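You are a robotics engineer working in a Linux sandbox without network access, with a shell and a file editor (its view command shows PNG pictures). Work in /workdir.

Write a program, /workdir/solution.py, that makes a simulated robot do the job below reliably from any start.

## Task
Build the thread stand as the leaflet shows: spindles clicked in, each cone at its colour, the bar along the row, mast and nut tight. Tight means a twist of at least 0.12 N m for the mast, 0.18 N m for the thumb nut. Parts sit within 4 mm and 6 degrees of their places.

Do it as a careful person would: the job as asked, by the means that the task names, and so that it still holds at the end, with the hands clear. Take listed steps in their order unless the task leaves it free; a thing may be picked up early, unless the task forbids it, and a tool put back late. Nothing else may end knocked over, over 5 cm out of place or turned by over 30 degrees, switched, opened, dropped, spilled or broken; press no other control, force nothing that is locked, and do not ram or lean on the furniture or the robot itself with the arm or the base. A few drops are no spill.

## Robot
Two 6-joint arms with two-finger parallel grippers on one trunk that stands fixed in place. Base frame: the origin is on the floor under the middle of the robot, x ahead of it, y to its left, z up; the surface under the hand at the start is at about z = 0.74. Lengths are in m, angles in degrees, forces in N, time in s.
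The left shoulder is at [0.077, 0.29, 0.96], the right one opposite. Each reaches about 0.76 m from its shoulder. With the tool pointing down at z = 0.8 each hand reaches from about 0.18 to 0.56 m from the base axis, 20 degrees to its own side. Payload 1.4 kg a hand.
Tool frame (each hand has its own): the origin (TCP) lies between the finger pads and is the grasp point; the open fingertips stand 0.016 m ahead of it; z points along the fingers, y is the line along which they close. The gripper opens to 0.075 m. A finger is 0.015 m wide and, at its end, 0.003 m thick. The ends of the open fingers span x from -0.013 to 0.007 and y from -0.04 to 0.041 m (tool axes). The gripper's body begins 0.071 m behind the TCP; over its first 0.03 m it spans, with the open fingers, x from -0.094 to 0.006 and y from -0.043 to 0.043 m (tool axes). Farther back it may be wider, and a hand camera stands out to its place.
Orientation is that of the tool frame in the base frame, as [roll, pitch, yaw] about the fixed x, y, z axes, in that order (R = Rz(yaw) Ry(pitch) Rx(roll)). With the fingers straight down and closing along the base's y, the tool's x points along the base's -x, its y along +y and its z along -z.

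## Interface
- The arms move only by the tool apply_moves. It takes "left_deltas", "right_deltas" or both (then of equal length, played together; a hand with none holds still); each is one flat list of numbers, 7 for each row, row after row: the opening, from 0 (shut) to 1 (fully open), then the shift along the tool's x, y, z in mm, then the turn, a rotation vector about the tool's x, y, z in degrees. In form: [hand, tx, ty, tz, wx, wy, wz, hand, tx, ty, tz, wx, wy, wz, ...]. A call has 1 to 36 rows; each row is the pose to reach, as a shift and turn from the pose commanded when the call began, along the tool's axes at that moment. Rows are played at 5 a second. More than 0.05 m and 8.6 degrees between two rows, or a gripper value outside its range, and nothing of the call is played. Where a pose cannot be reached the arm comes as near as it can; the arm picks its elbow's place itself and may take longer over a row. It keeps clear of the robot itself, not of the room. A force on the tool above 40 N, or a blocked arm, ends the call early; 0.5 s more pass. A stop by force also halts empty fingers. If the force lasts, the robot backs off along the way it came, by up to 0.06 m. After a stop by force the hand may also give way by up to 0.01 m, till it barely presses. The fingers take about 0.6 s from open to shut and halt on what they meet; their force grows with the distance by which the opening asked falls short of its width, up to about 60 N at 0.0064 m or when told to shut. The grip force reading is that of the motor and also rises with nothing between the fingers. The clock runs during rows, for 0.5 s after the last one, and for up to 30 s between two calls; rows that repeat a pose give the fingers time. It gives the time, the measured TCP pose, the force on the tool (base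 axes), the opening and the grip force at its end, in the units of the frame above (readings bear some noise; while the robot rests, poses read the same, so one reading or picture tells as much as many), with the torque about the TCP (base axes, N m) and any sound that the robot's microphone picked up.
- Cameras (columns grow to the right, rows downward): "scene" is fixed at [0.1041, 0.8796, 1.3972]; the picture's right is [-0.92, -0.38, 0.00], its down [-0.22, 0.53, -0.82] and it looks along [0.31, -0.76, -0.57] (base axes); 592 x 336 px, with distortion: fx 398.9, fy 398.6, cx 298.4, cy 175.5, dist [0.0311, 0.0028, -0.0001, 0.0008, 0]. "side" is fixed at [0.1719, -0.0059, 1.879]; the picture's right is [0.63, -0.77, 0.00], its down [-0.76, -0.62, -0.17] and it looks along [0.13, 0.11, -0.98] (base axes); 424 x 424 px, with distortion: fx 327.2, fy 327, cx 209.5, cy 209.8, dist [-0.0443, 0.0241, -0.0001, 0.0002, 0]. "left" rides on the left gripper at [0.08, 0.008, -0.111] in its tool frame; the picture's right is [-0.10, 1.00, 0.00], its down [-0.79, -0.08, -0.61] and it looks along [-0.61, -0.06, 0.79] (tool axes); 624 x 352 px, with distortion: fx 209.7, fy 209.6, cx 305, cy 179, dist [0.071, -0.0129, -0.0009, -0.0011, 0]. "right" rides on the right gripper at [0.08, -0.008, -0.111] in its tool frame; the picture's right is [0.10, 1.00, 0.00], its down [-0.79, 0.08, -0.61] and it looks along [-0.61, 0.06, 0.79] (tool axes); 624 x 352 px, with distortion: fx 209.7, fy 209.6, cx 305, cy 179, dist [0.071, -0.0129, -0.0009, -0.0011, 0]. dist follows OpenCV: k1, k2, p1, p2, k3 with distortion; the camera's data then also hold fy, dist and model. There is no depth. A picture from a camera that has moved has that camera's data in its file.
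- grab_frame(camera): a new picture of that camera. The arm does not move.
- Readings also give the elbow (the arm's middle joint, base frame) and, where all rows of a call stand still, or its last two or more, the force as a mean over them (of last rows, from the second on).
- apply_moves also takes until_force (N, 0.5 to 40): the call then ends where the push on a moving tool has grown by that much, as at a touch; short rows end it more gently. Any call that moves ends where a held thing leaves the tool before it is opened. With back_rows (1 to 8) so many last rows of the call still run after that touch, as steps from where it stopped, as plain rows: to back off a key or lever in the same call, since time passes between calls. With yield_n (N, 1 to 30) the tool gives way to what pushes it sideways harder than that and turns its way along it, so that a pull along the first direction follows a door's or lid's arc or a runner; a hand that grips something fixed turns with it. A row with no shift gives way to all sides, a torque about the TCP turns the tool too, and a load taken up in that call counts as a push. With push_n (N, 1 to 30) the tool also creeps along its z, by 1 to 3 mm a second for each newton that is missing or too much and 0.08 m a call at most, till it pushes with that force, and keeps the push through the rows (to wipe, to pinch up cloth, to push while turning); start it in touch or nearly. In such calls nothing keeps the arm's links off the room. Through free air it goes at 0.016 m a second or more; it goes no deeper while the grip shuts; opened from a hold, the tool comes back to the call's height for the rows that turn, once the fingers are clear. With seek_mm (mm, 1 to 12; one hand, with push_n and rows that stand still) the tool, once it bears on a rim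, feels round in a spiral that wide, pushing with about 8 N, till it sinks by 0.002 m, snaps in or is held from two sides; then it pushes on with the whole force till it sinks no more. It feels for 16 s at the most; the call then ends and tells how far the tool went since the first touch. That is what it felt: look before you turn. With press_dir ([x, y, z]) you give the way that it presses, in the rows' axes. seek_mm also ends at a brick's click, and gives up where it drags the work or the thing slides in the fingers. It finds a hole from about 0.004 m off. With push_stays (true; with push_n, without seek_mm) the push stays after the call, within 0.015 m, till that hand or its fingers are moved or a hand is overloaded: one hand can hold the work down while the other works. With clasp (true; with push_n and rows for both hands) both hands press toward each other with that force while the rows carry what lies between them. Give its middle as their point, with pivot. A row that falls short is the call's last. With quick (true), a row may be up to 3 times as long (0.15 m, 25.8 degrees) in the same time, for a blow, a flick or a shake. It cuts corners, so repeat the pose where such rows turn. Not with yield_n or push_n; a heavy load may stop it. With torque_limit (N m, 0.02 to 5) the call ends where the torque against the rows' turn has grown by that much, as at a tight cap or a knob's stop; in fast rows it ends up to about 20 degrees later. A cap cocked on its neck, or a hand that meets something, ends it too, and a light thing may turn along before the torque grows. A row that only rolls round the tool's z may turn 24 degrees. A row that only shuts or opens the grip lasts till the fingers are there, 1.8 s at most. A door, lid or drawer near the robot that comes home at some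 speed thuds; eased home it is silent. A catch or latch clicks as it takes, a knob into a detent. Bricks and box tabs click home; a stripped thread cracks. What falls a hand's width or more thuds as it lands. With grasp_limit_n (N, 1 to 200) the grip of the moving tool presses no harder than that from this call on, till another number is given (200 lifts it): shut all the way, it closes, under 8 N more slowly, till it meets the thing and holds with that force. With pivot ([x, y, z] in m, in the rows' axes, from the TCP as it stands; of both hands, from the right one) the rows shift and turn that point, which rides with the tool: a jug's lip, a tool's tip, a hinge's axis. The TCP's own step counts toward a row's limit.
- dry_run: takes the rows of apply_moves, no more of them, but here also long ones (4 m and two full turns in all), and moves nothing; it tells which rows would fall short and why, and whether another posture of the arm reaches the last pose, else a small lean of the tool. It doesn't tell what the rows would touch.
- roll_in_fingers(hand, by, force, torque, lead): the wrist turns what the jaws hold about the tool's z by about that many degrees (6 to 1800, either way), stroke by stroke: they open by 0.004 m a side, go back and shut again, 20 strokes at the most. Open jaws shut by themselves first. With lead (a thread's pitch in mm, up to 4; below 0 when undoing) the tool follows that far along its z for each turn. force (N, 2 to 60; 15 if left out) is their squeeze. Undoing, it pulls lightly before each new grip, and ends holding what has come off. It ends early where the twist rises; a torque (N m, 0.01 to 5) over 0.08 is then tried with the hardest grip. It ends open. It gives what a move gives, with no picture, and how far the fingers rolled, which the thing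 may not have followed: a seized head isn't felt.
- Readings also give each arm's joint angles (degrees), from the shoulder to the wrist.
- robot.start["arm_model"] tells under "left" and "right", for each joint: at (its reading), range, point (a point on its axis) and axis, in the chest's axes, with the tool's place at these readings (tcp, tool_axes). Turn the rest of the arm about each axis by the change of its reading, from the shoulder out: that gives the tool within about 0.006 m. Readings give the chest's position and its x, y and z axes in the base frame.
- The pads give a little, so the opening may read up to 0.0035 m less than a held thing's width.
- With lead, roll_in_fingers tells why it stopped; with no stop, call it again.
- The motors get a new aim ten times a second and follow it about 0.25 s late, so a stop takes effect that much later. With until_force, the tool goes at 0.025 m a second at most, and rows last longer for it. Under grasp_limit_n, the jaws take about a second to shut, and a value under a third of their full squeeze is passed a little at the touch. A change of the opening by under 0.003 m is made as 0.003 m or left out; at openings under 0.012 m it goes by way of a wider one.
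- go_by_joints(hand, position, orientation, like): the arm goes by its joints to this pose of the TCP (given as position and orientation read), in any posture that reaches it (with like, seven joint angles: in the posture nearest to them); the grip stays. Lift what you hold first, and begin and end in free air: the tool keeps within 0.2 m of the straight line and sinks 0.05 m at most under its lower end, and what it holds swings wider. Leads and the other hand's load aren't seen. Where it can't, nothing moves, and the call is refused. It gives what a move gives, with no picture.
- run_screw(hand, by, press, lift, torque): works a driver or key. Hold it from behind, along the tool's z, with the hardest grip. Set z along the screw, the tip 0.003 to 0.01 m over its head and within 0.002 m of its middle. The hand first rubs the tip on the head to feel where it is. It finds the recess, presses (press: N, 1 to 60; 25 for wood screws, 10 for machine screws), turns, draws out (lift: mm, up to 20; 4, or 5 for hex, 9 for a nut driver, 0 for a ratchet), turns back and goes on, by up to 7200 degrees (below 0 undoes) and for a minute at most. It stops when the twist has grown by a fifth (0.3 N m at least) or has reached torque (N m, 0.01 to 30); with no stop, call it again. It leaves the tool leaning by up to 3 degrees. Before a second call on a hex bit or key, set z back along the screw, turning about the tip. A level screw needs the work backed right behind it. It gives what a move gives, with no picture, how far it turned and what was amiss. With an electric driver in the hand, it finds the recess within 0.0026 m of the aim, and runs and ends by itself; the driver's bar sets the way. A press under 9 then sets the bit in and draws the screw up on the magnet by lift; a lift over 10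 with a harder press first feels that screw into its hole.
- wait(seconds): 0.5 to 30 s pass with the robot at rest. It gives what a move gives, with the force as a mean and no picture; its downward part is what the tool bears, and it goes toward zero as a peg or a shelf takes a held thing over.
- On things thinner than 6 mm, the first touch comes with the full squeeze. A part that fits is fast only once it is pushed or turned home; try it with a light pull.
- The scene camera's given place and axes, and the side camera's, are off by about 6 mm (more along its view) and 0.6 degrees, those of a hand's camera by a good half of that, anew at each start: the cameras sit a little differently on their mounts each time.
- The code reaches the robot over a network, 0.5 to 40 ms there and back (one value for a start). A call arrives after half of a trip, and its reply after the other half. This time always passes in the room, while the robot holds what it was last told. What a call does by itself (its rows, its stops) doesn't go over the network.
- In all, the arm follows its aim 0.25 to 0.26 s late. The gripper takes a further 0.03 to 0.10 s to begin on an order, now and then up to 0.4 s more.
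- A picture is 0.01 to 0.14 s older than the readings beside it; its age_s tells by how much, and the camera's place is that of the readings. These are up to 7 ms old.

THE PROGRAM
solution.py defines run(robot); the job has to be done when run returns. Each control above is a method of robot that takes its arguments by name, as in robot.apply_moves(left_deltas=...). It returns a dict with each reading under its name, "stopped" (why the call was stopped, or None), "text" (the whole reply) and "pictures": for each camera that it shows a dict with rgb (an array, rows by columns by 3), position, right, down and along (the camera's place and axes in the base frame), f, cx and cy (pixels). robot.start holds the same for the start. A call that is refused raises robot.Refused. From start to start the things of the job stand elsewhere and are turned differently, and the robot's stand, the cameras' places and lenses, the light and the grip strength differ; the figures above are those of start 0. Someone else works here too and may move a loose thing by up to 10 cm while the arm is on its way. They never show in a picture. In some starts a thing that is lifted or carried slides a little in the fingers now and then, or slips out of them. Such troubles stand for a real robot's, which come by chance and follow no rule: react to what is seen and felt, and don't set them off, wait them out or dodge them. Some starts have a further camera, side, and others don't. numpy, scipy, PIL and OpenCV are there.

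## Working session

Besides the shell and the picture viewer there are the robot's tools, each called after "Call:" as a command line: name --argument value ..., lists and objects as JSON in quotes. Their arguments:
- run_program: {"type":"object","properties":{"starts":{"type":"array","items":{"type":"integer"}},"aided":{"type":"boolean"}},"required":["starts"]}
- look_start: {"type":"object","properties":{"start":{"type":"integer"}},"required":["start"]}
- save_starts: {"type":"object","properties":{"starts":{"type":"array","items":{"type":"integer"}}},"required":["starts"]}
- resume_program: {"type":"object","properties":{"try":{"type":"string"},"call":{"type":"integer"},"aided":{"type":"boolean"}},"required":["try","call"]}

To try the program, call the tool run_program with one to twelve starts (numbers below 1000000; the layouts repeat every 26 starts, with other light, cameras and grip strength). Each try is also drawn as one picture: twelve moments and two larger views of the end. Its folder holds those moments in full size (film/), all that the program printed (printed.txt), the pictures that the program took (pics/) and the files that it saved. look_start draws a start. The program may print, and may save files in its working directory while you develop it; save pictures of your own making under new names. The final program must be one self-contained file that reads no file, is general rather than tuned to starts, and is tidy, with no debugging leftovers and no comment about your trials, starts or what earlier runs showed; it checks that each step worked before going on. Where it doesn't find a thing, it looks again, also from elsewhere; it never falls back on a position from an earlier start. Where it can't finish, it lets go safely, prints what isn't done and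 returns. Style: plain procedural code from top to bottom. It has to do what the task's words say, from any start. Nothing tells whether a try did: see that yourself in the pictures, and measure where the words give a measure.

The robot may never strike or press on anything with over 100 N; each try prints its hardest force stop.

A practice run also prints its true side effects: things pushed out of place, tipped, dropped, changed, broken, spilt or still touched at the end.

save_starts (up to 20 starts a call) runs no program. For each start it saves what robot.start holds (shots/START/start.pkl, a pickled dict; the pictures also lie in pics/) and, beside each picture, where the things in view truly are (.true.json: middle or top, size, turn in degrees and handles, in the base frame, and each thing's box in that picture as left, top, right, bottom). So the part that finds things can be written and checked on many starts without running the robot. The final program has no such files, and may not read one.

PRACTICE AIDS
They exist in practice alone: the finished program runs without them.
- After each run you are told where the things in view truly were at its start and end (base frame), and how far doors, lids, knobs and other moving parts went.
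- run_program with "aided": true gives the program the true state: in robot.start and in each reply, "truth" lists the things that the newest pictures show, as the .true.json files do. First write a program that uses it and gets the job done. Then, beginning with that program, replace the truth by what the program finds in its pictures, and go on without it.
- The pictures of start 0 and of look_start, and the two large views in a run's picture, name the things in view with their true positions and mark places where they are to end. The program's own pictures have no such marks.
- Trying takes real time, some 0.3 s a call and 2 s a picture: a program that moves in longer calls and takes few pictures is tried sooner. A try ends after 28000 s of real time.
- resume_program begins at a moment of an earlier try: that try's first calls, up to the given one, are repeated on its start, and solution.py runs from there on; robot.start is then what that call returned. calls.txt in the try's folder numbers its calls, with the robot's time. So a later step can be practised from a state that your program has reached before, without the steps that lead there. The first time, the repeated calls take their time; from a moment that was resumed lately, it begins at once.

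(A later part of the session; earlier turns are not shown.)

```bash
cd /workdir; cat src/i_steps.py | head -420
```

```text
# ---------------------------------------------------------------- taking and setting down

# Doubts about a pose, along and about the thing's own axes.
STANDING = np.array([8 * MM, 8 * MM, 3 * MM, 0.4 * DEG, 0.4 * DEG, 3 * DEG])
SEATED = np.array([0.4 * MM, 0.4 * MM, 0.7 * MM, 0.35 * DEG, 0.35 * DEG, 2 * DEG])
SETTLING = np.array([0.7 * MM, 0.7 * MM, 4 * MM, 1.5 * DEG, 1.5 * DEG, 4 * DEG])
HELD = np.array([2 * MM, 0.4 * MM, 1.3 * MM, 0.6 * DEG, 2 * DEG, 0.7 * DEG])


def doubt_of(thing):
    """The doubt about a thing's pose; it grows where the thing has been seen to have given way."""
    if thing.parent is None:
        return FALLEN if lies(thing) else STANDING
    if is_held(thing):
        return np.hypot(HELD, thing.slack * [1, 0, 1, 0, 1, 0] / 1.5)
    return SEATED if thing.home or thing.kind in RODS else np.hypot(SETTLING, thing.slack * [0, 0, 1, 1, 1, 0] / 1.5)


def measure(arm, views, things, reach=9):
    """Fits things to pictures, with the arm as it stood for the last one; returns the support for the last thing."""
    stance = views[-1].stances[arm.name]
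    newest = [view for view in views if view.stances[arm.name] is stance]
    sightings = [(view, [thing for thing in things if thing is not arm.load or view.stances[arm.name] is stance])
                 for view in views]
    free = [(thing.slack, doubt_of(thing)) for thing in things] + [(thing.bias, 0.3) for thing in things]
    free += [(view.stances[view.arm.name].play, PLAY * (1 if view.arm is arm else 5)) for view in views
             if view.stances[view.arm.name] is not stance]
    free += [(view.stances[other_arm(arm).name].play, 5 * PLAY) for view in views if things[-1] is other_arm(arm).load]
    found = fit(sightings, free, (reach, 4, 2.5, 1.5, 1.5))
    say('   borne', ' '.join('%s %s' % (t.kind, '/'.join('%.2f' % support(found, t, v) for v in newest)) for t in things))  # DEV
    first = things[0]
    if first.parent is None and (np.linalg.norm(first.slack[:3]) > 0.018 or things[1:] and best_support(found, first, newest) < 0.3):
        raise Setback(f'the {first.kind} is not where it was')
    return best_support(found, things[-1], newest)


def try_poses(part, views, entry, values):
    """Fits a part again with one entry of its slack started at each of these values; keeps the likeliest pose and returns its score."""
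    now, trials = part.slack.copy(), []
    for value in (now[entry], *values):
        part.slack[:], part.slack[entry] = now, value
        score = merit(fit([(view, [part]) for view in views], [(part.slack, doubt_of(part))], (3, 2, 1.5)))
        trials.append((score if trials else max(score, 0) + 1.5 * len(views), part.slack.copy()))
    score, part.slack[:] = max(trials, key=lambda trial: trial[0])
    if np.abs(part.slack[entry] - now[entry]) > (3 * MM if entry < 3 else 3 * DEG): say('  POSE JUMPS', entry, now[:3] * 1000, now[3:] / DEG, part.slack[:3] * 1000, part.slack[3:] / DEG, np.array([t[0] for t in trials]))  # DEV
    return score


def follow_slide(part, views):
    try_poses(part, views, 2, np.arange(0, -29, -4) * MM)


def follow_swing(part, views):
    try_poses(part, views, 4, np.arange(-7, 8) * (2 if part.kind in RODS + ('bar',) else 7) * DEG)


def carriers_of(part):
    """What a part stands on, from the table up."""
    if part.parent is world.base:
        return [world.base] + [thing for thing in stack_at(part.place) if thing is not part]
    return [part.parent] if hasattr(part.parent, 'kind') else []


def sight(arm, part, views, least, reach=9):
    """Adds a picture to the views and locates a part in them; after several setbacks less of it has to show."""
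    views.append(look(arm))
    if measure(arm, views[-3:], carriers_of(part) + [part], reach) < least / (1 + (world.setbacks > 2)):
        raise Setback(f'the {part.kind} is not where it was')


def row_heading(kind, row, yaw):
    """A heading, turned into line with a row where the part has to lie along it."""
    return yaw + (yaw_of(frame(row)[1]) - yaw + np.pi / 2) % np.pi - np.pi / 2 if kind == 'bar' or lies(row) else yaw


def go_to(arm, place, R, opening=None):
    q, ok = solve(arm, place, R)
    if not ok:
        raise Setback(f'the place is beyond the reach of the {arm.name} arm')
    if not other_arm(arm).load:
        park(other_arm(arm))
    travel(arm, q, opening)


def reach_for(part, grip, yaw, hover):
    """Brings the open fingers round a part, correcting by sight on the way down; round a toppled one they may touch the ground."""
    arm, views, last = grip.arm, [], 0.01 * bool(grip.tilt)

    def goal(rise):
        return gripping(part, grip, row_heading(part.kind, part, yaw), rise)

    go_to(arm, *goal(hover), grip.opening)
    sight(arm, part, views, 0.35, 18)
    say('  at hover', (tool_pose(arm)[0] - goal(hover)[0]) * 1000)  # DEV
    (settle_at if last or is_held(part) else slide)(arm, *goal(0.03))
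    sight(arm, part, views, 0.2)
    say('  at 30', (tool_pose(arm)[0] - goal(0.03)[0]) * 1000)  # DEV
    for _ in range(3):
        settle_at(arm, *goal(last), step=4 * MM)
        sight(arm, part, views, 0)
        say('  at 0', (tool_pose(arm)[0] - goal(last)[0]) * 1000, root_of(part).slack[:3] * 1000)  # DEV
        if np.linalg.norm(tool_pose(arm)[0] - goal(last)[0]) < 1.8 * MM:
            break
    if last:
        slide(arm, *goal(0.0), step=2 * MM, free=False)
        say('  down', (tool_pose(arm)[0] - goal(0.0)[0]) * 1000, arm.wrench[:3])  # DEV
    return views


def has_hold(arm):
    return abs(arm.width + 0.7 * MM - arm.due) < 4 * MM


def grasp(part, grip):
    grip.arm.due = grip.width
    set_fingers(grip.arm, 0, PARTS[part.kind].force)
    if not has_hold(grip.arm):
        say('  width', grip.arm.width)  # DEV
        set_fingers(grip.arm, grip.opening)
        raise Setback(f'the fingers did not close on the {part.kind}')


def attach(part, grip):
    """From now on the part rides with the tool, lined up between the pads."""
    (p, R, _), (p_tool, R_tool, _) = frame(part), frame(grip.arm)
    across = np.array([0.0, 1.0, 0.0])
    axis = unit(R_tool.T @ R[:, 2] * (1 - across))
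    part.parent, part.R = grip.arm, np.array([np.cross(across, axis), across, axis]).T
    part.place = R_tool.T @ (p + R[:, 2] * grip.at - p_tool) * (1 - across) - axis * grip.at
    part.pivot, part.slack[:] = (grip.at + 5 * MM * (not grip.tilt)) * UP, 0
    grip.arm.load, part.grip, part.tries = part, grip, 0


def take_hold(part, grip):
    """Closes the fingers on a part; returns the heading with which they hold it."""
    yaw, carriers = picking(part, grip)[1], carriers_of(part)
    say('TAKE', part.kind, part.colour, grip.arm.name, 'tilt %d at %.0f pitch %.0f lean %.0f draw %.0f yaw %.0f' % (grip.tilt / DEG, grip.at * 1000, grip.pitch / DEG, grip.lean / DEG, grip.draw * 1000, yaw / DEG))  # DEV
    reach_for(part, grip, yaw, PARTS[part.kind].hover)
    grasp(part, grip)
    attach(part, grip)
    if carriers:
        level(carriers[0])
    world.heard.clear()
    return yaw


def measure_hold(part):
    """Finds out how a part sits in the fingers."""
    arm = part.parent
    views = [look(arm)]
    measure(arm, views, [part], 14)
    follow_slide(part, views)
    if part.grip.tilt:
        follow_swing(part, views)
    measure(arm, views, [part], 4)
    if not has_hold(arm):
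        raise Setback(f'the {part.kind} is not in the fingers')
    say('  held', arm.width, part.slack[:3] * 1000, part.slack[3:] / DEG)  # DEV


def swap_ends(part):
    length, grip = BOUNDS[part.kind][1, 2], part.grip
    part.place, part.R = part.place + length * part.R[:, 2], part.R @ posed(0, np.pi)
    part.pivot, part.slack[:] = length * UP - part.pivot, 0
    part.grip = toppled_grip(grip.arm, grip.pitch, -grip.tilt, length - grip.at, grip.width, 0.0)


def check_ends(part):
    """Takes a spindle that was picked up lying to be the other way round if that fits the picture clearly better."""
    views, scores = [look(part.parent)], []
    for _ in range(2):
        scores.append(try_poses(part, views, 2, np.arange(-10, 11, 5) * MM))
        swap_ends(part)
    say('  ends', scores)  # DEV
    if scores[1] > scores[0] + 1.8:
        swap_ends(part)


def take(part, grip):
    """Lifts a part clear of its surroundings."""
    part.origin = make_thing(part.kind, *frame(part)[:2]) if part.parent is None and abs(part.R[2, 2]) > 0.997 else None
    arm, yaw = grip.arm, take_hold(part, grip)
    p, R = tool_pose(arm)
    lift = way_in(grip, PARTS[part.kind].hover) - way_in(grip, 0.0)
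    slide(arm, p + posed(yaw, 0) @ lift, R)
    if grip.tilt:
        rise(arm, 0.14 - lift[2])
    if grip.tilt and part.kind == 'spindle':
        check_ends(part)
    measure_hold(part)


def pass_on(part):
    """Passes a part that is held from its side or from below to the other hand, which takes it from its top."""
    giver = part.parent
    dev_snapshot('pass', part)  # DEV
    cost, posture, grip, yaw = plan_meeting(part, giver, hold_of(part), part.grip.width)
    if np.isinf(cost):
        raise Miss(f'the hands find no way to pass the {part.kind} on')
    say('PASS', part.kind, 'cost %.1f pitch %.0f at %.0f yaw %.0f' % (cost, grip.pitch / DEG, grip.at * 1000, yaw / DEG), posture / DEG)  # DEV
    park(grip.arm)
    travel(giver, posture)
    measure_hold(part)
    reach_for(part, grip, yaw, 0.06)
    grasp(part, grip)
    set_fingers(giver, min(WIDEST, giver.due + 14 * MM))
    attach(part, grip)
    giver.load, part.origin = None, None
    draw_back(giver)
    park(giver)
    measure_hold(part)
    part.seat = best_seat(part, grip.arm, hold_of(part))[1]


def let_go(part, place, R, parent=None):
    """Opens the fingers, and notes where the part is expected to be."""
    arm = part.parent
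    set_fingers(arm, min(WIDEST, arm.due + 14 * MM))
    put(part, place, R, parent)
    part.pivot, part.entered, arm.load = np.zeros(3), False, None


def rise(arm, height):
    """Lifts the hand straight up, as far as it reaches."""
    (p, R), heights = tool_pose(arm), np.linspace(0, height, 9)
    reached = np.cumprod(solve(arm, p + above(heights[1:]), R, arm.q)[1]).sum()
    if reached:
        slide(arm, p + heights[reached] * UP, R)


def draw_back(arm):
    p, R = tool_pose(arm)
    slide(arm, p - 0.06 * R[:, 2], R, step=4 * MM)


def spots_for(part, wanted):
    """Where a held part may be left: on the wanted spot, standing elsewhere if it can stand, or on its side."""
    if wanted:
        yield wanted
    for tilt in TILTS[part.kind]:
        yield from free_spots(part, tilt) if tilt == 0 or tilt > 45 else []


def set_down(part, wanted):
    """Sets the held part down on a spot, or on another one if the hand has no room there, feeling for the ground."""
    arm, data = part.parent, PARTS[part.kind]

    def goal(rise):
        return tool_for(hold_of(part), spot.place + above(rise), yaw, slant=slant)

    for spot in spots_for(part, wanted):
        slant, yaws = np.eye(3), headings(arm, part.kind, spot.place, spot)
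        if has_toppled(spot):
            slant, yaws = spot.R, np.arange(0, 360, 180 if lies(spot) else 15) * DEG
        yaw = yaws[:, None]
        cost, yaw = best(way_costs(arm, goal([5 * MM, 0.025, 0.05, data.hover]), arm.due + 16 * MM), yaws)
        if np.isfinite(cost):
            break
    else:
        part.tries, part.spot = 0, None
        raise Setback(f'there is no room to set the {part.kind} down')
    say('SET DOWN', part.kind, spot.place * 1000, spot.R[:, 2], 'yaw %.0f' % (yaw / DEG))  # DEV
    go_to(arm, *goal(data.hover))
    views = [look(arm)]
    follow_slide(part, views)
    follow_swing(part, views)
    settle_at(arm, *goal(0.018))
    slide(arm, *goal(-6 * MM), step=2 * MM, free=False)
    say('  down', (place_of(part) - spot.place) * 1000, arm.wrench)  # DEV
    let_go(part, spot.place, spot.R if has_toppled(spot) else posed(yaw, 0))
    rise(arm, data.hover)


# ---------------------------------------------------------------- putting parts on their seats

GAP = 5 * MM
# Offsets along and across the heading that are tried till a part goes in.
SEARCH = np.array([(-0.3, 0), (-1.6, 0), (-0.5, 1.2), (-0.5, -1.2), (1, 0), (-0.3, 0), (-1.6, -1.2), (-1.6, 1.2), (-2.9, 0),
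                   (1, -1.2), (-0.3, 0), (1, 1.2), (-0.3, 2.4), (-0.3, -2.4), (2.3, 0)]) * MM
STEERING = [1, 3, 4]
TIGHT = {'mast': 0.12, 'nut': 0.18}


def on_axis(seat, height):
    """The point at a height over the table on the axis of a seat, or of the rod that stands in it."""
    if not stack_at(seat):
        return on_base(seat, height)
    rod = next(thing for thing in stack_at(seat) if thing.kind in RODS)
    p, R, _ = frame(rod)
    return p + R[:, 2] * (height - rod.place[2])


def post_watcher(part, seat):
    """Takes the other hand to where its camera sees the seat from the side, a new side each time; returns the arms that can look."""
    arm, rim = part.parent, on_axis(seat, PARTS[part.kind].rim)
    watcher = other_arm(arm)
    q, eyes = viewpoints(watcher, rim, [0.2, 0.25, 0.32, 0.4], [15, 28, 42], [-30, 0, 30], 0.03)
    sights = eyes - rim
    worth = np.linalg.norm(np.cross(unit(sights), unit(place_of(arm.camera) - rim)), axis=1) ** 2 / np.linalg.norm(sights, axis=1)
    worth *= np.abs(np.cross(unit(sights), frame(part)[1][:, 0])[:, 2]) + 0.5
    for eye in part.watched_from:
        worth *= np.clip(np.linalg.norm(eyes - eye, axis=1) / 0.15, 0.4, 1)
    blockers = [blocker for blocker in screens(watcher, stances_now())
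                if not any(blocker[0] is thing for thing in [part] + stack_at(seat))]
    points = rim + above([0.002, 0.012, 0.024])
    clear = [k for k in np.argsort(-worth)[:80] if not hidden(points, eyes[k], blockers).any()]
    for k in clear[:3]:
        try:
            travel(watcher, q[k], WIDEST)
            part.watched_from.append(eyes[k])
            say('  watcher', sights[k] * 1000, 'merit %.1f' % worth[k], len(q))  # DEV
            return [arm, watcher]
        except Setback as setback:
            print(f'a view is left out: {setback}')
    return [arm]


def observe(part, seat, lookers, earlier):
    """Measures the held part and its seat; returns where the rim is."""
    arm, things = part.parent, [world.base] + stack_at(seat) + [part]
    views = [look(looker) for looker in lookers]
    borne = measure(arm, earlier + views, things, 9 if earlier else 16)
    if not earlier:
        follow_slide(part, views)
    if not earlier or borne < 0.5:
        follow_swing(part, views)
        borne = measure(arm, earlier + views, things, 4)
    if not has_hold(arm):
        raise Setback(f'the {part.kind} has left the fingers')
    if borne < 0.3:
        raise Miss(f'the {part.kind} is not made out in the fingers')
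    earlier += views[:1] * (not earlier)
    return on_axis(seat, PARTS[part.kind].rim)


def steering(part, target):
    """Splits the way from the held part's foot to a target into turns of the shoulder and of two wrist joints.

    Also gives the way that the shoulder takes it for each metre that it rises, and how far aside from that each
    turn of the wrist takes it.
    """
    arm, foot = part.parent, place_of(part)
    _, _, axes, points = chain(arm, arm.q + arm.zero)
    motions = jacobian(foot - arm.shift, axes, points)[:3, STEERING]
    turns, slope = np.linalg.solve(motions, target - foot), motions[:, 0] / motions[2, 0]
    aside = (motions[:, 1:] - np.outer(slope, motions[2, 1:])) * turns[1:]
    return SimpleNamespace(turns=turns, slope=slope, gap=-turns[0] * motions[2, 0], asides=np.linalg.norm(aside, axis=0),
                           miss=np.linalg.norm(aside.sum(1)))


def steer(part, target, tolerance):
    """Nudges the joints till, by their readings, the shoulder alone would lower the held part's foot to a target."""
    for count in range(30):
        course, change = steering(part, target), np.zeros(6)
        needed = [(1 - GAP / course.gap) * (not 2 * MM < course.gap < 9 * MM), *(course.asides > tolerance * (1 + count / 20))]
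        change[STEERING] = course.turns * needed
        if not change.any():
            break
        nudge(part.parent, change)
    say('  steered', count, course.asides * 1000, 'gap %.1f' % (course.gap * 1000), part.parent.knack[:, STEERING].ravel() / DEG)  # DEV


def line_up(part, seat, yaw, offset, lookers, earlier):
    """Steers the part's foot to just over the rim, so that the shoulder alone can lower it in; returns its target."""
    arm, tolerance = part.parent, (1.5 if part.kind == 'cone' else 0.5) * MM
    for count in range(7):
        target = observe(part, seat, lookers, earlier) + posed(yaw, 0)[:, :2] @ offset
        course, heading = steering(part, target), row_heading(part.kind, world.base, yaw)
        askew = turn_between(frame(part)[1], posed(heading, 0))[:3 if part.kind == 'bar' else 2]
        say('  way', (target - place_of(part)) * 1000, 'miss %.2f' % (course.miss * 1000), 'askew', askew / DEG, 'hold', part.slack[:3] * 1000, part.slack[3:] / DEG)  # DEV
        if course.gap > 0.015 or course.miss > 5 * MM or (np.linalg.norm(askew) > 1.6 * DEG and count < 3):
            slide(arm, *tool_for(hold_of(part), target + 9 * MM * course.slope, heading), step=4 * MM)
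        elif course.miss > tolerance * (1 + 0.25 * count) or not MM < course.gap < 0.01:
            steer(part, target, tolerance / 2)
        else:
            return target
    raise Miss(f'the {part.kind} cannot be lined up')


def dip(part, target, yaw):
    """Lowers the part past the rim by the shoulder alone, then straight down, with a light push where it sticks."""
    arm, course, change = part.parent, steering(part, target), np.zeros(6)
    change[1] = course.turns[0] * (1 + 2.5 * MM / course.gap)
    goal = tool_pose(arm)[0][2] - course.gap - PARTS[part.kind].dip
    glide(arm, arm.q + np.linspace(0, 1, 6)[1:, None] * change, free=False)
    for pushes_left in (2, 1, 0):
        p, R = tool_pose(arm)
        say('    dip', (place_of(part) - target) * 1000, arm.wrench[:3])  # DEV
        slide(arm, p + (goal - p[2]) * UP, R, step=1.5 * MM, free=False)
        if not pushes_left or tool_pose(arm)[0][2] - goal < 1.5 * MM:
            break
        say('    stuck', (place_of(part) - target) * 1000, arm.wrench[:3])  # DEV
        play(arm, [at_ease(arm, arm.q) + yield_under(arm, arm.q, posed(yaw, 0) @ [-2, 0, -6])] * 4)


def insert(part, seat):
    """Brings the held part to its seat and gets it started there."""
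    arm, data, earlier = part.parent, PARTS[part.kind], []
    level(world.base)
    cost, yaw = placing(arm, part.kind, hold_of(part), seat)
    say('ASSEMBLE', part.kind, seat[0], 'yaw %.0f cost %.1f' % (yaw / DEG, cost))  # DEV
    if np.isinf(cost):
        part.tries = np.inf
        raise Miss(f'the {part.kind} cannot be brought to its seat in this hold')
    go_to(arm, *tool_for(hold_of(part), on_axis(seat, data.rim + data.approach), yaw))
    lookers = post_watcher(part, seat)
    for _ in range(5):
        offset = SEARCH[part.dips % len(SEARCH)]
        target, leaning = line_up(part, seat, yaw, offset, lookers, earlier), part.slack[4]
        part.dips += 1
        dip(part, target, yaw)
        way = observe(part, seat, lookers, earlier) - place_of(part)
        say('  DIPPED', part.kind, offset * 1000, way * 1000, arm.wrench[:3])  # DEV
        if way[2] > data.proof and np.hypot(*way[:2]) < (8 if part.kind == 'cone' else 3.5) * MM:
            part.entered, part.yaw = True, row_heading(part.kind, world.base, yaw)
            return
        rise(arm, max(way[2], 0) + 9 * MM)
        if abs(part.slack[4] - leaning) > 8 * DEG and part.kind not in RODS:
```

```bash
cd /workdir; sed -n 420,640p src/i_steps.py; cat src/j_run.py
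```

```text
        if abs(part.slack[4] - leaning) > 8 * DEG and part.kind not in RODS:
            part.tries = np.inf
            raise Miss(f'the {part.kind} has turned in the fingers')
    raise Miss(f'the {part.kind} does not go in')


def height_of(part):
    return place_of(part)[2] - place_of(world.base)[2]


def lower(part, seat, height):
    """Lowers the part along its seat's axis in short stages, till it is at a height or is held up."""
    arm, now = part.parent, height_of(part)
    for stage in np.linspace(now, height, int(abs(now - height) / 0.025) + 2)[1:]:
        slide(arm, *tool_for(hold_of(part), on_axis(seat, stage), part.yaw), step=3 * MM, free=False)
        say('  lowered to %.1f' % (stage * 1000), (place_of(part) - on_axis(seat, stage)) * 1000, arm.wrench[:3])  # DEV
        if height_of(part) - stage > 5 * MM:
            break


def lowest_release(part, seat):
    """How far down the hand has room to take a part that slides along a spindle."""
    arm, data = part.parent, PARTS[part.kind]
    heights = np.linspace(data.release, data.seat, 8)
    q, ok = solve(arm, *tool_for(hold_of(part), on_axis(seat, 0) + above(heights), part.yaw))
    ok &= clearance(arm, q, data.width + 16 * MM) > 3 * MM
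    return heights[max(np.cumprod(ok).sum() - 1, 0)]


def press_in(arm):
    """Pushes a spindle down harder and harder till it clicks, or till the robot stops the push."""
    q = arm.q
    for force in (14, 21, 27, 32, 37, 42):
        if world.heard:
            break
        try:
            play(arm, [at_ease(arm, q) + yield_under(arm, q, -force * UP)] * 4)
        except Setback:
            break
        say('  press', force, arm.wrench, world.heard)  # DEV
    glide(arm, np.linspace(arm.q, q, 4)[1:], free=False)
    return bool(world.heard)


def withstands_pull(arm):
    """Pulls lightly at the held part and feels whether it stays where it is."""
    q, (p, R) = arm.q, tool_pose(arm)
    slide(arm, p + 10 * MM * UP, R, step=2 * MM, free=False)
    firm = tool_pose(arm)[0][2] - p[2] < 5 * MM
    say('  pull', (tool_pose(arm)[0] - p) * 1000, arm.wrench[:3])  # DEV
    if firm:
        glide(arm, np.linspace(arm.q, q, 4)[1:], free=False)
    return firm


def swing(arm, hold, foot, last, **how):
    """Takes the hand round a part's axis to another heading."""
    first = last + (yaw_of(tool_pose(arm)[1] @ hold[1]) - last + np.pi) % (2 * np.pi) - np.pi
    follow(arm, *tool_for(hold, foot, np.linspace(first, last, int(abs(last - first) / (6 * DEG)) + 2)[1:]), **how)


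def start_thread(part, seat):
    """Turns the held part clockwise under a light push, as far as the hand has room."""
    arm, hold, foot = part.parent, hold_of(part), on_axis(seat, height_of(part))
    yaws = part.yaw - np.arange(12) * 10 * DEG
    costs = column_costs(arm, hold, foot, yaws, [0, 0.025], PARTS[part.kind].opening)
    part.yaw = yaws[np.cumprod(np.isfinite(costs[1:])).sum()]
    swing(arm, hold, foot, part.yaw, force=-3 * UP, free=False)
    play(arm, [at_ease(arm, arm.q)])
    say('  first stroke %.0f' % ((yaws[0] - part.yaw) / DEG), (place_of(part) - foot) * 1000, arm.wrench)  # DEV


def fasten(part, seat):
    """Takes an entered part as far as it goes in this grip; returns whether it may be let go."""
    arm, data = part.parent, PARTS[part.kind]
    park(other_arm(arm))
    if part.kind in THREADED:
        start_thread(part, seat)
        return withstands_pull(arm)
    if part.kind == 'spindle':
        lower(part, seat, data.seat + 1.5 * MM)
        return part.grip.tilt or press_in(arm) or withstands_pull(arm)
    release = lowest_release(part, seat)
    lower(part, seat, release - 1.5 * MM)
    return height_of(part) < max(release + 5 * MM, data.rim - 0.03)


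def withdraw(part, seat):
    """Leaves the part on its seat and lifts the hand clear."""
    arm, data = part.parent, PARTS[part.kind]
    clear = data.rim + data.approach - height_of(part)
    height = (data.seat + height_of(part)) / 2 if part.kind in THREADED else data.seat
    let_go(part, on_base(seat, height), frame(world.base)[1], world.base)
    rise(arm, clear)


def find_on_seat(part, views):
    """Locates a part on the axis of its seat, also where it has stuck higher up; returns whether it is seen there."""
    arm, data, things = views[-1].arm, PARTS[part.kind], carriers_of(part) + [part]
    part.place[2], part.slack[:] = data.seat, 0
    borne = measure(arm, views, things, 12)
    if not borne > 0.4:
        part.slack[:] = 0
        try_poses(part, views, 2, np.arange(0, data.rim - data.seat, 6 * MM))
        borne = measure(arm, views, things, 4)
    level(world.base)
    say('  SEATED', part.kind, part.slack[:3] * 1000, part.slack[3:] / DEG, 'borne %.2f' % borne, [t.slack[5] / DEG for t in things if t.kind == 'bar'])  # DEV
    return borne > 0.4


def check_seated(arm, part):
    """Looks how a part sits on its seat, if need be from elsewhere; a part that isn't there counts as lost."""
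    pose = None
    for looker in (None, arm, other_arm(arm)):
        views = look_closely(looker, on_base(part.seat, PARTS[part.kind].seat), 2) if looker else [look(arm)]
        if views and find_on_seat(part, views):
            pose = part.slack.copy()
            if np.hypot(*pose[:2]) < 3 * MM and abs(pose[2]) < 4 * MM and np.abs(pose[3:]).max() < 5 * DEG:
                part.home, part.slack[:] = part.fast, 0
                return
    if pose is None:
        forget(part)
    else:
        part.slack[:] = pose


def confirm(arm, part):
    check_seated(arm, part)
    if not part.home:
        raise Setback(f'the {part.kind} does not sit on its seat')


def assemble(part, seat):
    """Brings the held part to its seat and leaves it there; a spindle is pressed home only in a grip from above."""
    arm = part.parent
    if not part.entered:
        insert(part, seat)
    if not fasten(part, seat):
        part.entered = False
        rise(arm, PARTS[part.kind].rim + 0.02 - height_of(part))
        raise Miss(f'the {part.kind} has not taken hold')
    part.fast = part.kind not in THREADED and not (part.kind == 'spindle' and part.grip.tilt)
    withdraw(part, seat)
    if part.fast:
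        confirm(arm, part)


def seat_again(part):
    """Takes hold of a part that is on its seat but not home, and takes it the rest of the way."""
    costs = picking_costs(part)
    if np.isinf(costs.min()):
        raise Setback(f'there is no room to take the {part.kind} again')
    part.yaw, part.entered = take_hold(part, grips(part)[costs.argmin()]), True
    assemble(part, part.seat)


def plan_strokes(part):
    """The grip, and the first and last heading, of the longest easy strokes round a threaded part."""
    options = []
    for grip in grips(part):
        yaws = bearing(grip.arm, place_of(part)) + TURNS
        costs = column_costs(grip.arm, grip.hold, on_base(MIDDLE, PARTS[part.kind].seat), yaws,
                             [0.001, 0.02, 0.045], grip.opening, ignore=[part])
        options += [(costs[first - span:first + 1].max() + grip.cost / 2 - 0.3 * span, grip, yaws[first], yaws[first - span])
                    for span in range(4, 15) for first in range(span, len(yaws))]
    cost, *plan = min(options, key=lambda option: option[0])
    if np.isinf(cost):
        raise Setback(f'there is no room to turn the {part.kind}')
    return plan


def upright_foot(part, grip):
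    """Where a part's foot would be if it stood upright under the point that is gripped."""
    p, R, _ = frame(part)
    return p + (R[:, 2] - UP) * grip.at


def stroke(part, grip, last):
    """Grips a threaded part and turns it to a heading; returns the twist with which it then resists, nan if the grip slips."""
    arm = grip.arm
    grasp(part, grip)
    try:
        swing(arm, grip.hold, upright_foot(part, grip), last, free=False)
    except Setback as setback:
        if 'left the tool' not in str(setback):
            raise
    twist = arm.wrench[5] if has_hold(arm) else np.nan
    say('  stroke', arm.wrench, arm.width, 'z %.1f' % (part.slack[2] * 1000), world.heard)  # DEV
    set_fingers(arm, PARTS[part.kind].width + 16 * MM)
    return twist


def tighten(part):
    """Screws a part down stroke by stroke, with short ones at the end, till it has resisted twice, or once beyond doubt."""
    level(world.base)
    grip, first, last = plan_strokes(part)
    arm = grip.arm
    say('TIGHTEN', part.kind, arm.name, 'pitch %.0f from %.0f to %.0f' % (grip.pitch / DEG, first / DEG, last / DEG))  # DEV
    views, resisted, twist = reach_for(part, grip, first, 0.04), 0, 0
    for _ in range(int(10 * 2 * np.pi / (first - last))):
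        twist = stroke(part, grip, last if twist < 0.13 else first - 20 * DEG)
        resisted += int(twist > TIGHT[part.kind] + 0.06) + int(twist > TIGHT[part.kind] + 0.17)
        if resisted >= 2:
            part.fast = True
            rise(arm, 0.035)
            return confirm(arm, part)
        swing(arm, grip.hold, upright_foot(part, grip), first)
        sight(arm, part, views, 0.2)
        settle_at(arm, *tool_for(grip.hold, upright_foot(part, grip), first), tolerance=1.8 * MM)
    raise Setback(f'the {part.kind} does not get tight')


# ---------------------------------------------------------------- the job

ORDER = ['mast', 'spindle', 'dish', 'adapter', 'cone', 'bar', 'nut']
PATIENCE = 9
MOST_STEPS = 90


def held_part():
    return world.arms[0].load or world.arms[1].load


def unfinished():
    """The parts that are on their seats, but not known to be home."""
    return [thing for thing in world.things if is_placed(thing) and not thing.home]


def note_loss(part):
    """A part has left the fingers; over its seat, it may have fallen onto it."""
    over_seat = np.hypot(*(place_of(part) - on_base(part.seat, 0))[:2]) < 0.015
    world.lost = SimpleNamespace(kind=part.kind, arm=part.parent, place=place_of(part))
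    part.parent.load, part.pivot, part.entered, part.fast = None, np.zeros(3), False, part.kind not in RODS + THREADED
    put(part, on_base(part.seat, PARTS[part.kind].seat), frame(world.base)[1], world.base)
    if not over_seat:
        forget(part)


def back_off(arm):
    """Frees a hand after a setback and lifts it clear; it keeps its part, unless that stays stuck on its seat."""
    part = arm.load
    if part and not has_hold(arm):
        note_loss(part)
    elif part and part.entered:
        if world.setbacks < 3:
            return
        part.fast = part.kind not in RODS + THREADED
        withdraw(part, part.seat)
    if not arm.load and arm.opening == 0:
        set_fingers(arm, min(WIDEST, max(arm.width, arm.due) + 16 * MM))
    if other_arm(arm).load and np.linalg.norm(place_of(arm) - middle_of(other_arm(arm).load)) < 0.14:
        draw_back(arm)
    for _ in range(7):
        if clearance(arm, arm.q[None], arm.width, arm.load, mind_other=False)[0] < 0.016:
            rise(arm, 0.02)


def recover(setback):
    """Frees the hands and, unless the held part is just to be tried again, finds out how things stand now."""
    for arm in world.arms:
        back_off(arm)
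    part = held_part()
    if world.calibrated and not (part and (part.entered or isinstance(setback, Miss))):
        views, earlier = look_round(1), [thing for thing in world.things if thing.parent is None]
        take_stock(views)
        for part in unfinished():
            check_seated(world.arms[0], part)
            if not any(thing is part for thing in world.things):
                take_stock(views)
        seek_fallen(views, earlier)


def advance(kind):
    """Does the next thing that the parts of a kind need."""
    dev_snapshot('advance', kind)  # DEV
    part = held_part()
    if not part and unfinished():
        part = unfinished()[0]
        return tighten(part) if part.kind in THREADED else seat_again(part)
    if not part:
        bar = things_of('bar') if kind == 'cone' and len(open_seats(kind)) == 4 else []
        relay = plan_bar_ahead(bar[0]) if bar else None
        part, grip, seat, spot = (bar[0], relay[0], MIDDLE, relay[1]) if relay else plan_next(kind)
        part.seat, part.spot = seat, spot
        take(part, grip)
    part.tries += 1
    if part.spot or (part.tries > (4 if part.kind in RODS or part.grip.tilt else 2) and not part.entered):
        set_down(part, part.spot or part.origin)
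    elif part.grip.tilt and not part.entered and (part.tries > 2 or not suits_seat(part.kind, part.grip)
                                                  or np.isinf(placing(part.parent, part.kind, hold_of(part), part.seat)[0])):
        pass_on(part)
    else:
        assemble(part, part.seat)


def undone():
    return [kind for kind in ORDER if open_seats(kind) or not all(thing.home for thing in things_of(kind))]


def stand_clear():
    """Lets go of what is still held, where it is safe, and takes both hands away."""
    part = held_part()
    if part and part.entered:
        withdraw(part, part.seat)
    elif part:
        set_down(part, part.origin)
    for arm in world.arms:
        park(arm)


def set_up(robot):
    world.robot, world.heard, world.random = robot, [], np.random.default_rng(0)
    world.arms = make_arm('left'), make_arm('right')
    world.trunk, world.ledge, world.base = make_thing('trunk', [0, 0, TABLE]), make_thing('ledge', [0, 0, TABLE]), None
    world.things, world.calibrated, world.setbacks, world.lost = [], False, 0, None
    for arm in world.arms:
        mount_camera(arm)


def run(robot):
    set_up(robot)
    dev_resume(robot)  # DEV
    setback = None
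    for _ in range(MOST_STEPS):
        if not undone() or world.setbacks >= PATIENCE:
            break
        finished = sum(thing.home for thing in world.things)
        try:
            if setback:
                recover(setback)
            setback = None
            if not world.calibrated:
                first_survey(min(world.setbacks, 1))
            if undone():
                advance(undone()[0])
        except (Setback, robot.Refused) as trouble:
            print(f'setback: {trouble}')
            setback, world.setbacks = trouble, world.setbacks + 1
            if world.setbacks > DEV.patience: return  # DEV
        if sum(thing.home for thing in world.things) > finished:
            world.setbacks = int(bool(setback))
    for _ in range(3):
        try:
            for arm in world.arms * bool(setback):
                back_off(arm)
            stand_clear()
            break
        except (Setback, robot.Refused) as trouble:
            print(f'clearing the hands: {trouble}')
            setback = trouble
    print('not done: ' + ', '.join(undone()) if undone() else 'the thread stand is built')
```

```bash
cd /workdir; cat src/h_plan.py
```

```text
# ---------------------------------------------------------------- choosing arm, grip and heading


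def handling(tip, width, hover, approach, rim, seat, release, dip, proof, pitches, force=200):
    return SimpleNamespace(tip=tip * MM, width=width * MM, hover=hover * MM, approach=approach * MM, rim=rim * MM,
                           seat=seat * MM, release=release * MM, dip=dip * MM, proof=proof * MM, force=force,
                           opening=min(WIDEST, (width + 20) * MM), pitches=np.arange(pitches[0], pitches[1] + 1, 5) * DEG)


# Height of the fingertips on the part and its width there; how far above the part and above its rim the hand starts
# to look; heights of its foot over the table at the rim, on its seat and where it may be let go; how far it is dipped
# past the rim, and how far it has to go to count as entered; the fingers' pitches.
PARTS = {'mast': handling(190, 21, 50, 30, 29.5, 17.5, 17.5, 7.5, 3.8, (5, 60)),
         'spindle': handling(69, 7, 70, 40, 29.5, 17, 17, 9, 4.5, (5, 60)),
         'dish': handling(6.5, 20, 90, 40, 114, 33.5, 70, 15, 10, (-25, 60)),
         'adapter': handling(14, 33, 90, 40, 113.5, 48, 85, 15, 10, (-25, 60)),
         'cone': handling(75, 54, 70, 50, 91, 35.5, 37, 12, 6, (-20, 60), force=200),
         'bar': handling(2.5, 18, 80, 22, 247, 228.5, 228.5, 12, 7, (10, 45)),
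         'nut': handling(6, 24, 90, 25, 247, 236.5, 239, 7, 2.6, (-25, 60))}
# Where along its axis a toppled part can be gripped, its width there, and how much lower the fingertips go.
HOLDS = {'mast': [(198, 21, 8)] + [(at, 11, 7) for at in (125, 95, 155, 65, 35)],
         'spindle': [(at, 7, 5.5) for at in (44, 76, 32, 88, 58)],
         'adapter': [(17, 33, 7), (10, 34, 7), (17, 33, 3)],
         'cone': [(62, 55, 7), (78, 53, 7), (42, 57, 7)],
         'nut': [(9, 24, 4.5)]}
TOPPLED_PITCHES = np.array([-35, -30, -25, -20, -10, 0, 10, 20, 30, 40]) * DEG
RODS = ('mast', 'spindle')
THREADED = ('mast', 'nut')
PAD = np.array([-1.5, 0, 9]) * MM
TURNS = np.arange(-110, 111, 10) * DEG
NO_WAY = 50.0


def stand_for(pitch, lean, tip):
    """An upright part's foot and axes in the tool's axes, with the fingertips at a height on it."""
    R = turn([-lean, 0, 0]) @ facing(0, pitch)
    height = tip - (FINGER_EDGE[1:3] * [1, 0, 1] @ R[2]).min()
    return -R.T @ [-R[0] @ PAD, (height - 4 * MM) * np.tan(lean), height], R.T


def upright_grip(kind, arm, pitch, lean=0.0, draw=0.0, higher=0.0):
    """A way to take a standing part; hold is its foot and axes in the tool's axes."""
    data = PARTS[kind]
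    hold = stand_for(pitch, lean, data.tip + higher - 17 * MM * abs(lean))
    return SimpleNamespace(arm=arm, pitch=pitch, lean=lean, draw=draw, tilt=0, at=data.tip + higher, width=data.width,
                           stand=hold, hold=hold, opening=data.opening + 1.2 * abs(draw),
                           cost=(pitch / (25 * DEG) - 1) ** 2 + abs(draw) / (8 * MM) + higher / (4 * MM))


def toppled_grip(arm, pitch, tilt, at, width, wrap, lean=0.0, twist=0.0, draw=0.0):
    """A way to take a part whose top is tilted ahead, or behind; stand is as if it stood under the gripped point.

    The hand may lean aside, and turn the part or draw it over as the fingers shut.
    """
    foot, axes = stand_for(pitch, 0.0, at - wrap)
    point, tilted, slanted = foot + at * axes[:, 2], axes @ posed(0, tilt), axes @ turn([lean, 0, 0]) @ posed(twist, 0)
    return SimpleNamespace(arm=arm, pitch=pitch, lean=lean, draw=draw, tilt=tilt, at=at, width=width,
                           stand=(point - at * slanted[:, 2], slanted), hold=(point - at * tilted[:, 2], tilted),
                           opening=min(WIDEST, width + (12 if draw else 16) * MM + width * abs(twist) / 2),
                           cost=(abs(lean) + abs(twist)) / (8 * DEG) + 1.5 * bool(draw) + abs(draw) / (3 * MM))


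def fits_in_hand(kind, grip):
    """Whether the shut fingers and the hand touch a part only where they grip it."""
    own = hand_beads(grip.width)
    gaps = gaps_to(make_thing(kind, *grip.hold), own[:, :3], own[:, 3])
    return gaps.min() > -2 * MM and gaps[-len(HAND_BEADS):].min() > 4 * MM


def grips(part):
    """The ways to take a standing part. To stay off the robot's body, the hand may lean aside and draw the bar over as it shuts."""
    on_rest = part.kind == 'bar' and part.place[2] > TABLE + 5 * MM
    slants = [(0, 0)] + [(13 * DEG * side, draw * MM * side) for side in (1, -1) for draw in (7, 14)] * int(on_rest)
    return [upright_grip(part.kind, arm, pitch, *slant) for arm in world.arms for pitch in PARTS[part.kind].pitches for slant in slants]


def hold_of(part):
    (p, R, _), (p_tool, R_tool, _) = frame(part), frame(part.parent)
    return R_tool.T @ (p - p_tool), R_tool.T @ R


def is_held(part):
    return hasattr(part.parent, 'stance')


def tool_for(hold, foot, yaw, offset=np.zeros(3), slant=np.eye(3)):
    """The tool pose that has a held part with this heading at an offset from a foot; both count in slanted axes."""
    heading = slant @ posed(np.ravel(yaw), 0).reshape(np.shape(yaw) + (3, 3))
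    R = heading @ hold[1].T
    return foot + apply(heading, offset) - R @ hold[0], R


def way_in(grip, rise):
    """The offset from which the hand comes down on a part."""
    return np.multiply.outer(rise, [np.tan(max(-grip.pitch, 0)), np.tan(grip.lean), 1]) + [0, grip.draw, 0]


def gripping(part, grip, yaw, rise):
    """The tool pose on the way to a part; it slants with a part that leans or is offered by the other hand."""
    p, R, _ = frame(part)
    slant = R if is_held(part) or (part.parent is None and 0.7 <= part.R[2, 2] < 0.997) else np.eye(3)
    return tool_for(grip.stand, p + (R[:, 2] - slant[:, 2]) * grip.at, yaw, way_in(grip, rise), slant)


def share_hidden(arm, q, target):
    """For each posture, how much of a small patch round a target is hidden from the hand's camera or out of its picture."""
    p, R = tool_pose(arm, q)
    poses = [(thing, *frame(thing)[:2]) for thing in world.things if thing.kind in PARTS and thing is not arm.load]
    blockers = [pose for pose in poses if 0.02 < np.hypot(*(pose[1] - target)[:2]) < 0.2 and not has_toppled(pose[0])]
    eyes, patch = p + R @ arm.camera.place, target + np.array([(7, 0, 0), (-7, 0, 0), (0, 7, 0), (0, -7, 0)]) * MM
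    covered = np.mean([hidden(eyes, point, blockers + [(world.ledge, *frame(world.ledge)[:2])]) for point in patch], 0)
    pixels = project(arm, np.einsum('nk,nkj->nj', target - eyes, R @ arm.camera.R))
    return np.clip((np.abs(pixels - arm.centre) - arm.centre).max(1) / 100, covered, 1)


def way_costs(arm, poses, width, ignore=(), watched=None):
    """For each row of tool poses, how awkward it is to move the hand through them.

    watched is a point that the camera should see. After setbacks, less room will do, and chance has a say too.
    """
    q, ok = solve(arm, *poses)
    room = np.minimum(q - arm.low, arm.high - q).min((1, 2))
    ok = (ok & wrist_is_safe(q)).all(1) & (room > 2 * DEG)
    costs = np.full(len(ok), np.inf)
    if not ok.any():
        return costs
    q, postures = q[ok], q[ok].reshape(-1, 6)
    gaps = clearance(arm, postures, width, ignore=ignore, mind_other=False).reshape(len(q), -1).min(1)
    least = ((1 if arm.load else 2.5) - np.clip(world.setbacks - 2, 0, 3)) * MM
    costs[ok] = np.where(gaps < least, np.inf, 5 * np.clip(1 - gaps / 0.016, 0, 1) ** 2 + (5 * DEG / room[ok]) ** 2
                         + (np.abs(q[..., 4] - 90 * DEG).max(1) / (70 * DEG)) ** 2
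                         + (np.abs(q[..., 5]).max(1) / (130 * DEG)) ** 2 + (25 * DEG / q[..., 2].min(1)) ** 2)
    if watched is not None and np.isfinite(costs).any():
        costs[ok] += 5 * share_hidden(arm, postures, watched).reshape(len(q), -1).mean(1)
    return costs + np.clip(world.setbacks - 1, 0, 2) * (world.random.uniform() + world.random.uniform(size=len(costs)))


def column_costs(arm, hold, foot, yaws, heights, width, **minding):
    """For each heading, how awkward it is to move a held part through these heights over a foot."""
    return way_costs(arm, tool_for(hold, foot, yaws[:, None], above(heights)), width, **minding)


def headings(arm, kind, foot, row):
    """The headings that an upright part may be handled with; the bar is gripped along its row."""
    return yaw_of(frame(row)[1]) + np.array([0, np.pi]) if kind == 'bar' else bearing(arm, foot) + TURNS


def best(costs, yaws):
    return costs.min(), yaws[costs.argmin()]


def room_for(part, feet, axes):
    """How far a part would be from all other things in each of these poses."""
    spheres = beads_at(LOAD_BEADS[part.kind], feet, axes)
    return np.min([gaps_to(thing, *spheres).min(-1) for thing in world.things if thing is not part], 0)


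def picking(part, grip, spot=None):
    """The cost and the heading of the best way to take a part with this grip, where it is or at another spot."""
    grip = upright_grip(part.kind, grip.arm, grip.pitch) if spot and grip.lean else grip
    (foot, axes, _), rises = frame(spot or part), [5 * MM * bool(grip.tilt), 0.025, 0.05, PARTS[part.kind].hover]
    yaws = np.array([yaw_of(axes) + np.pi * (grip.tilt < 0)]) if lies(spot or part) else headings(grip.arm, part.kind, foot, spot or part)
    costs = way_costs(grip.arm, gripping(spot or part, grip, yaws[:, None], rises), grip.opening + 4 * MM * (not grip.tilt),
                      [part] + things_of('rest') * (part.kind == 'bar' and not spot),
                      foot + axes[:, 2] * grip.at * (1 if grip.tilt else 0.6))
    if not grip.tilt and way_in(grip, rises)[:, :2].any() and np.isfinite(costs).any():
        for offset in way_in(grip, rises[2:]):
            costs[room_for(part, foot + posed(yaws, 0) @ offset, axes) < 3 * MM] = np.inf
    return best(costs, yaws)


def on_base(seat, height):
    p, R, _ = frame(world.base)
    return p + R @ (seat + height * UP)


def clockwise_runs(costs):
    """For each heading, over how many further headings the hand can turn clockwise."""
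    runs = np.zeros(len(costs), int)
    for k in range(1, len(costs)):
        runs[k] = runs[k - 1] + 1 if np.isfinite(costs[k] + costs[k - 1]) else 0
    return runs


def placing(arm, kind, hold, seat):
    """The cost and the heading of the best way to bring a held part down to its seat."""
    data, foot = PARTS[kind], on_base(seat, 0)
    yaws = headings(arm, kind, foot, world.base)
    heights = np.linspace(data.release, data.rim + data.approach, 5)
    costs = column_costs(arm, hold, foot, yaws, heights, data.width + 16 * MM, watched=foot + data.rim * UP)
    if kind in THREADED:
        runs = clockwise_runs(column_costs(arm, hold, foot, yaws, [data.rim - 8 * MM, data.rim + 0.02], data.opening))
        costs += np.where(runs >= 6, 0.3 * np.clip(10 - runs, 0, 4), np.inf)
    elif data.release > data.seat:
        costs += np.isinf(column_costs(arm, hold, foot, yaws, [data.seat + 5 * MM], data.width + 16 * MM))
    return best(costs, yaws)


def suits_seat(kind, grip):
    """Whether a grip holds a part high enough, and enough from above, to put it on its seat."""
    return grip.at > PARTS[kind].tip - 0.015 and grip.hold[1][2, 2] < (-0.46 if kind in RODS else -0.3) and grip.tilt >= 0


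def picking_costs(part, spot=None):
    return np.array([picking(part, grip, spot)[0] + grip.cost for grip in grips(part)])


def placing_costs(part, seat):
    return np.array([np.inf if grip.lean else placing(grip.arm, part.kind, grip.hold, seat)[0] for grip in grips(part)])


def stack_at(seat):
    return [thing for thing in world.things if thing.parent is world.base and abs(thing.place[0] - seat[0]) < 0.01]


def open_seats(kind):
    return [seat for seat in ([MIDDLE] if kind in ('mast', 'bar', 'nut') else SEATS)
            if all(thing.kind != kind for thing in stack_at(seat))]


def belongs(part, seat):
    return part.colour is None or SEATS[COLOURS.index(part.colour), 0] == seat[0]


def best_seat(part, arm, hold):
    """The cost and the seat to which a part in this hold is most easily brought."""
    return min(((min(placing(arm, part.kind, hold, seat)[0], NO_WAY), seat) for seat in open_seats(part.kind) if belongs(part, seat)),
               key=lambda option: option[0])


def free_spots(part, tilt):
    """Places on the table with room for a part at this tilt, the middle ones first."""
    turns = np.arange(0, 360, 30) if tilt % 180 else [0, 45, 90, 135] if part.kind == 'bar' else [0]
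    spots = [centred(part, np.array([x, y, 0]), posed(yaw * DEG, tilt * DEG), TABLE)
             for y in np.arange(-0.4, 0.46, 0.05) for x in np.arange(0.24, 0.6, 0.04) for yaw in turns]
    feet, axes = np.array([spot.place for spot in spots]), np.array([spot.R for spot in spots])
    centres, radii = beads_at(LOAD_BEADS[part.kind], feet, axes)
    ok = (room_for(part, feet, axes) > (0.015 if tilt else 0.03)) & ((inside_table(centres) - radii).min(1) > 0.025)
    return [spots[k] for k in np.argsort(np.linalg.norm(centres.mean(1)[:, :2] - [0.38, 0], axis=1)) if ok[k]]


def plan_relay(part, taking, bringing):
    """The grip and the free spot by which a part gets to where it can be taken to its seat."""
    options = []
    for spot in free_spots(part, 0)[:40] * int(taking.min() < NO_WAY):
        standing = picking_costs(part, spot)
        cost = (taking + standing).min() + (standing + bringing).min()
        if cost < NO_WAY:
            options.append((cost, grips(part)[(taking + standing).argmin()], spot))
        if len(options) == 6:
            break
    return min(options, key=lambda option: option[0])[1:] if options else None


def second_grips(kind, giver, hold, width):
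    """The grips and headings with which the other hand has room to take a part from this hold, each with that room."""
    yaws, options = np.arange(0, 360, 15) * DEG, []
    p, R = tool_for(hold, np.zeros(3), 0.0)
    shut, backing = beads_at(hand_beads(width), p, R), beads_at(hand_beads(width + 14 * MM), p - np.outer([0, 0.015, 0.03], R[:, 2]), R)
    for pitch in np.arange(5, 51, 15) * DEG:
        for higher in (0, 0.008, 0.016)[:1 if kind in THREADED else 3]:
            grip = upright_grip(kind, other_arm(giver), pitch, higher=higher)
            coming = beads_at(hand_beads(grip.opening), *tool_for(grip.hold, np.zeros(3), yaws[:, None], above([0, 0.015, 0.03])))
            holding = beads_at(hand_beads(grip.width), *tool_for(grip.hold, np.zeros(3), yaws[:, None]))
            gaps = np.minimum(gaps_between(*coming, *shut).min(1), gaps_between(*holding, *backing).min(1))
            options += [(grip, yaw, gap) for yaw, gap in zip(yaws, gaps) if gap > 3 * MM]
    return options


def plan_meeting(part, giver, hold, width):
    """Draws poses in which the hands may meet to pass a part on: the cost, the giver's posture, the grip and its heading."""
    taker, draw, side, count = other_arm(giver), world.random.uniform, np.sign(giver.point[0, 1]), 3000
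    options = second_grips(part.kind, giver, hold, width)
    if not options:
        return np.inf, None, None, None
    picks = [options[k] for k in world.random.integers(len(options), size=count)]
    p = draw([0.28, -0.12, 0.92], [0.5, 0.12, 1.18], (count, 3))
    R = facing(-side * draw(0, 130, count) * DEG, draw(0, 95, count) * DEG) @ turn(above(draw(-130, 130, count) * DEG))
    feet, axes = p + R @ hold[0], R @ hold[1]
    ways = [tool_for(grip.hold, foot, np.array([yaw]), above([0, 0.06]), slant) for (grip, yaw, _), foot, slant in zip(picks, feet, axes)]
    places, turns = (np.array(values) for values in zip(*ways))
    costs = way_costs(taker, (places, turns), WIDEST, [part])
    holds = {(grip.pitch, grip.at): grip.hold for grip, _, _ in options}
    onward = {key: best_seat(part, taker, hold)[0] for key, hold in holds.items()}
    costs += [(grip.cost + onward[grip.pitch, grip.at]) / 2 + 15 * MM / gap for grip, _, gap in picks]
    near = np.argsort(costs)[:min(400, np.isfinite(costs).sum())]
    costs = costs[near] + way_costs(giver, (p[near, None] - R[near, None, :, 2] * [[0], [0.06]], R[near, None]), WIDEST, [part])
    costs[room_for(part, feet[near], axes[near]) < 0.03] = np.inf
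    for k in np.argsort(costs)[:np.isfinite(costs).sum()]:
        (grip, yaw, _), posture = picks[near[k]], solve(giver, p[near[k]], R[near[k]])[0]
        spheres, (others, radii) = arm_beads(giver, posture[None], width), arm_beads(taker, solve(taker, *ways[near[k]])[0], WIDEST)
        if gaps_between(*spheres, others[:, -19:], radii[-19:]).min() > 0.03:
            return costs[k], posture, grip, yaw
    return np.inf, None, None, None


def onward_cost(part, grip):
    """How awkward it is to get a toppled part from this grip to its seat, directly or by way of the other hand."""
    taker, gaps = other_arm(grip.arm), [gap for _, _, gap in second_grips(part.kind, grip.arm, grip.hold, grip.width)]
    passing = 4 + 12 * MM / np.median(gaps) + 20 / len(gaps) if gaps else NO_WAY
    passing += min(best_seat(part, taker, upright_grip(part.kind, taker, 25 * DEG).hold)[0], 8)
    return min(passing, best_seat(part, grip.arm, grip.hold)[0]) if suits_seat(part.kind, grip) else passing


def plan_rescue(part):
    """The best grip for a toppled part, if there is any; slanted grips are drawn at random as long as no good one is found."""
    tilts = np.array([1, -1]) * leaning_of(part.R)[1] if lies(part) else [np.pi]
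    choices = [(arm, pitch, tilt, *np.array(hold) * MM) for hold in HOLDS.get(part.kind, []) for arm in world.arms
               for pitch in TOPPLED_PITCHES for tilt in tilts]
    choices = [choice for choice in choices if fits_in_hand(part.kind, toppled_grip(*choice))]
    plans, onward = [(np.inf, None)], {}
    for count in range(3000 * bool(choices)):
        k, slant = count % len(choices), world.random.uniform(-1, 1, 3) * (world.random.random(3) < 0.6) * (count >= len(choices))
        grip = toppled_grip(*choices[k], *slant * [32 * DEG, 22 * DEG, 3.5 * MM] * [lies(part), lies(part), 1])
        cost = picking(part, grip)[0] + grip.cost + abs(grip.at - part.pivot[2]) / 0.04
        if np.isfinite(cost):
            onward[k] = onward.get(k) or onward_cost(part, grip)
            plans.append((cost + onward[k], grip))
        if k == len(choices) - 1 and min(cost for cost, _ in plans) < 8 + count / 300:
            break
    say('plan rescue', part.kind, len(plans), 'of', count, ['%.1f' % c for c in sorted(c for c, _ in plans)[:3]])  # DEV
    return min(plans, key=lambda plan: plan[0])[1]


def plan_next(kind):
    """Which part to take next, with which grip, for which seat, and where to set it down on the way, if need be."""
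    dev_snapshot('plan', kind)  # DEV
    parts, seats = [part for part in things_of(kind) if not is_placed(part)], open_seats(kind)
    for part in [part for part in parts if has_toppled(part)]:
        grip = plan_rescue(part)
        if grip:
            return part, grip, best_seat(part, grip.arm, grip.hold)[1], None
    parts = [part for part in parts if not has_toppled(part)]
    if not parts:
        raise Setback(f'no {kind} can be taken')
    taking, bringing = [picking_costs(part) for part in parts], [placing_costs(parts[0], seat) for seat in seats]
    costs = np.array([[min((a + b).min(), NO_WAY) if belongs(part, seat) else 10 * NO_WAY
                       for seat, b in zip(seats, bringing)] for part, a in zip(parts, taking)])
    for i, j in sorted(zip(*linear_sum_assignment(costs)), key=lambda pair: (abs(seats[pair[1]][0]), costs[pair])):
        say('plan', kind, place_of(parts[i]) * 1000, seats[j][0], 'cost %.1f' % costs[i, j])  # DEV
        if costs[i, j] < NO_WAY:
            return parts[i], grips(parts[i])[(taking[i] + bringing[j]).argmin()], seats[j], None
        if belongs(parts[i], seats[j]):
            relay = plan_relay(parts[i], taking[i], bringing[j])
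            if relay:
                return parts[i], relay[0], seats[j], relay[1]
    raise Setback(f'no {kind} can be brought to its seat')


def plan_bar_ahead(bar):
    """The grip and the spot to which to move the bar now, if the cones would leave no room to take it later."""
    taking, bringing = picking_costs(bar), placing_costs(bar, MIDDLE)
    present = world.things
    world.things = present + [make_thing('cone', seat + PARTS['cone'].seat * UP, parent=world.base) for seat in SEATS]
    relay = plan_relay(bar, taking, bringing) if (picking_costs(bar) + bringing).min() > 7 else None
    world.things = present
    return relay
```

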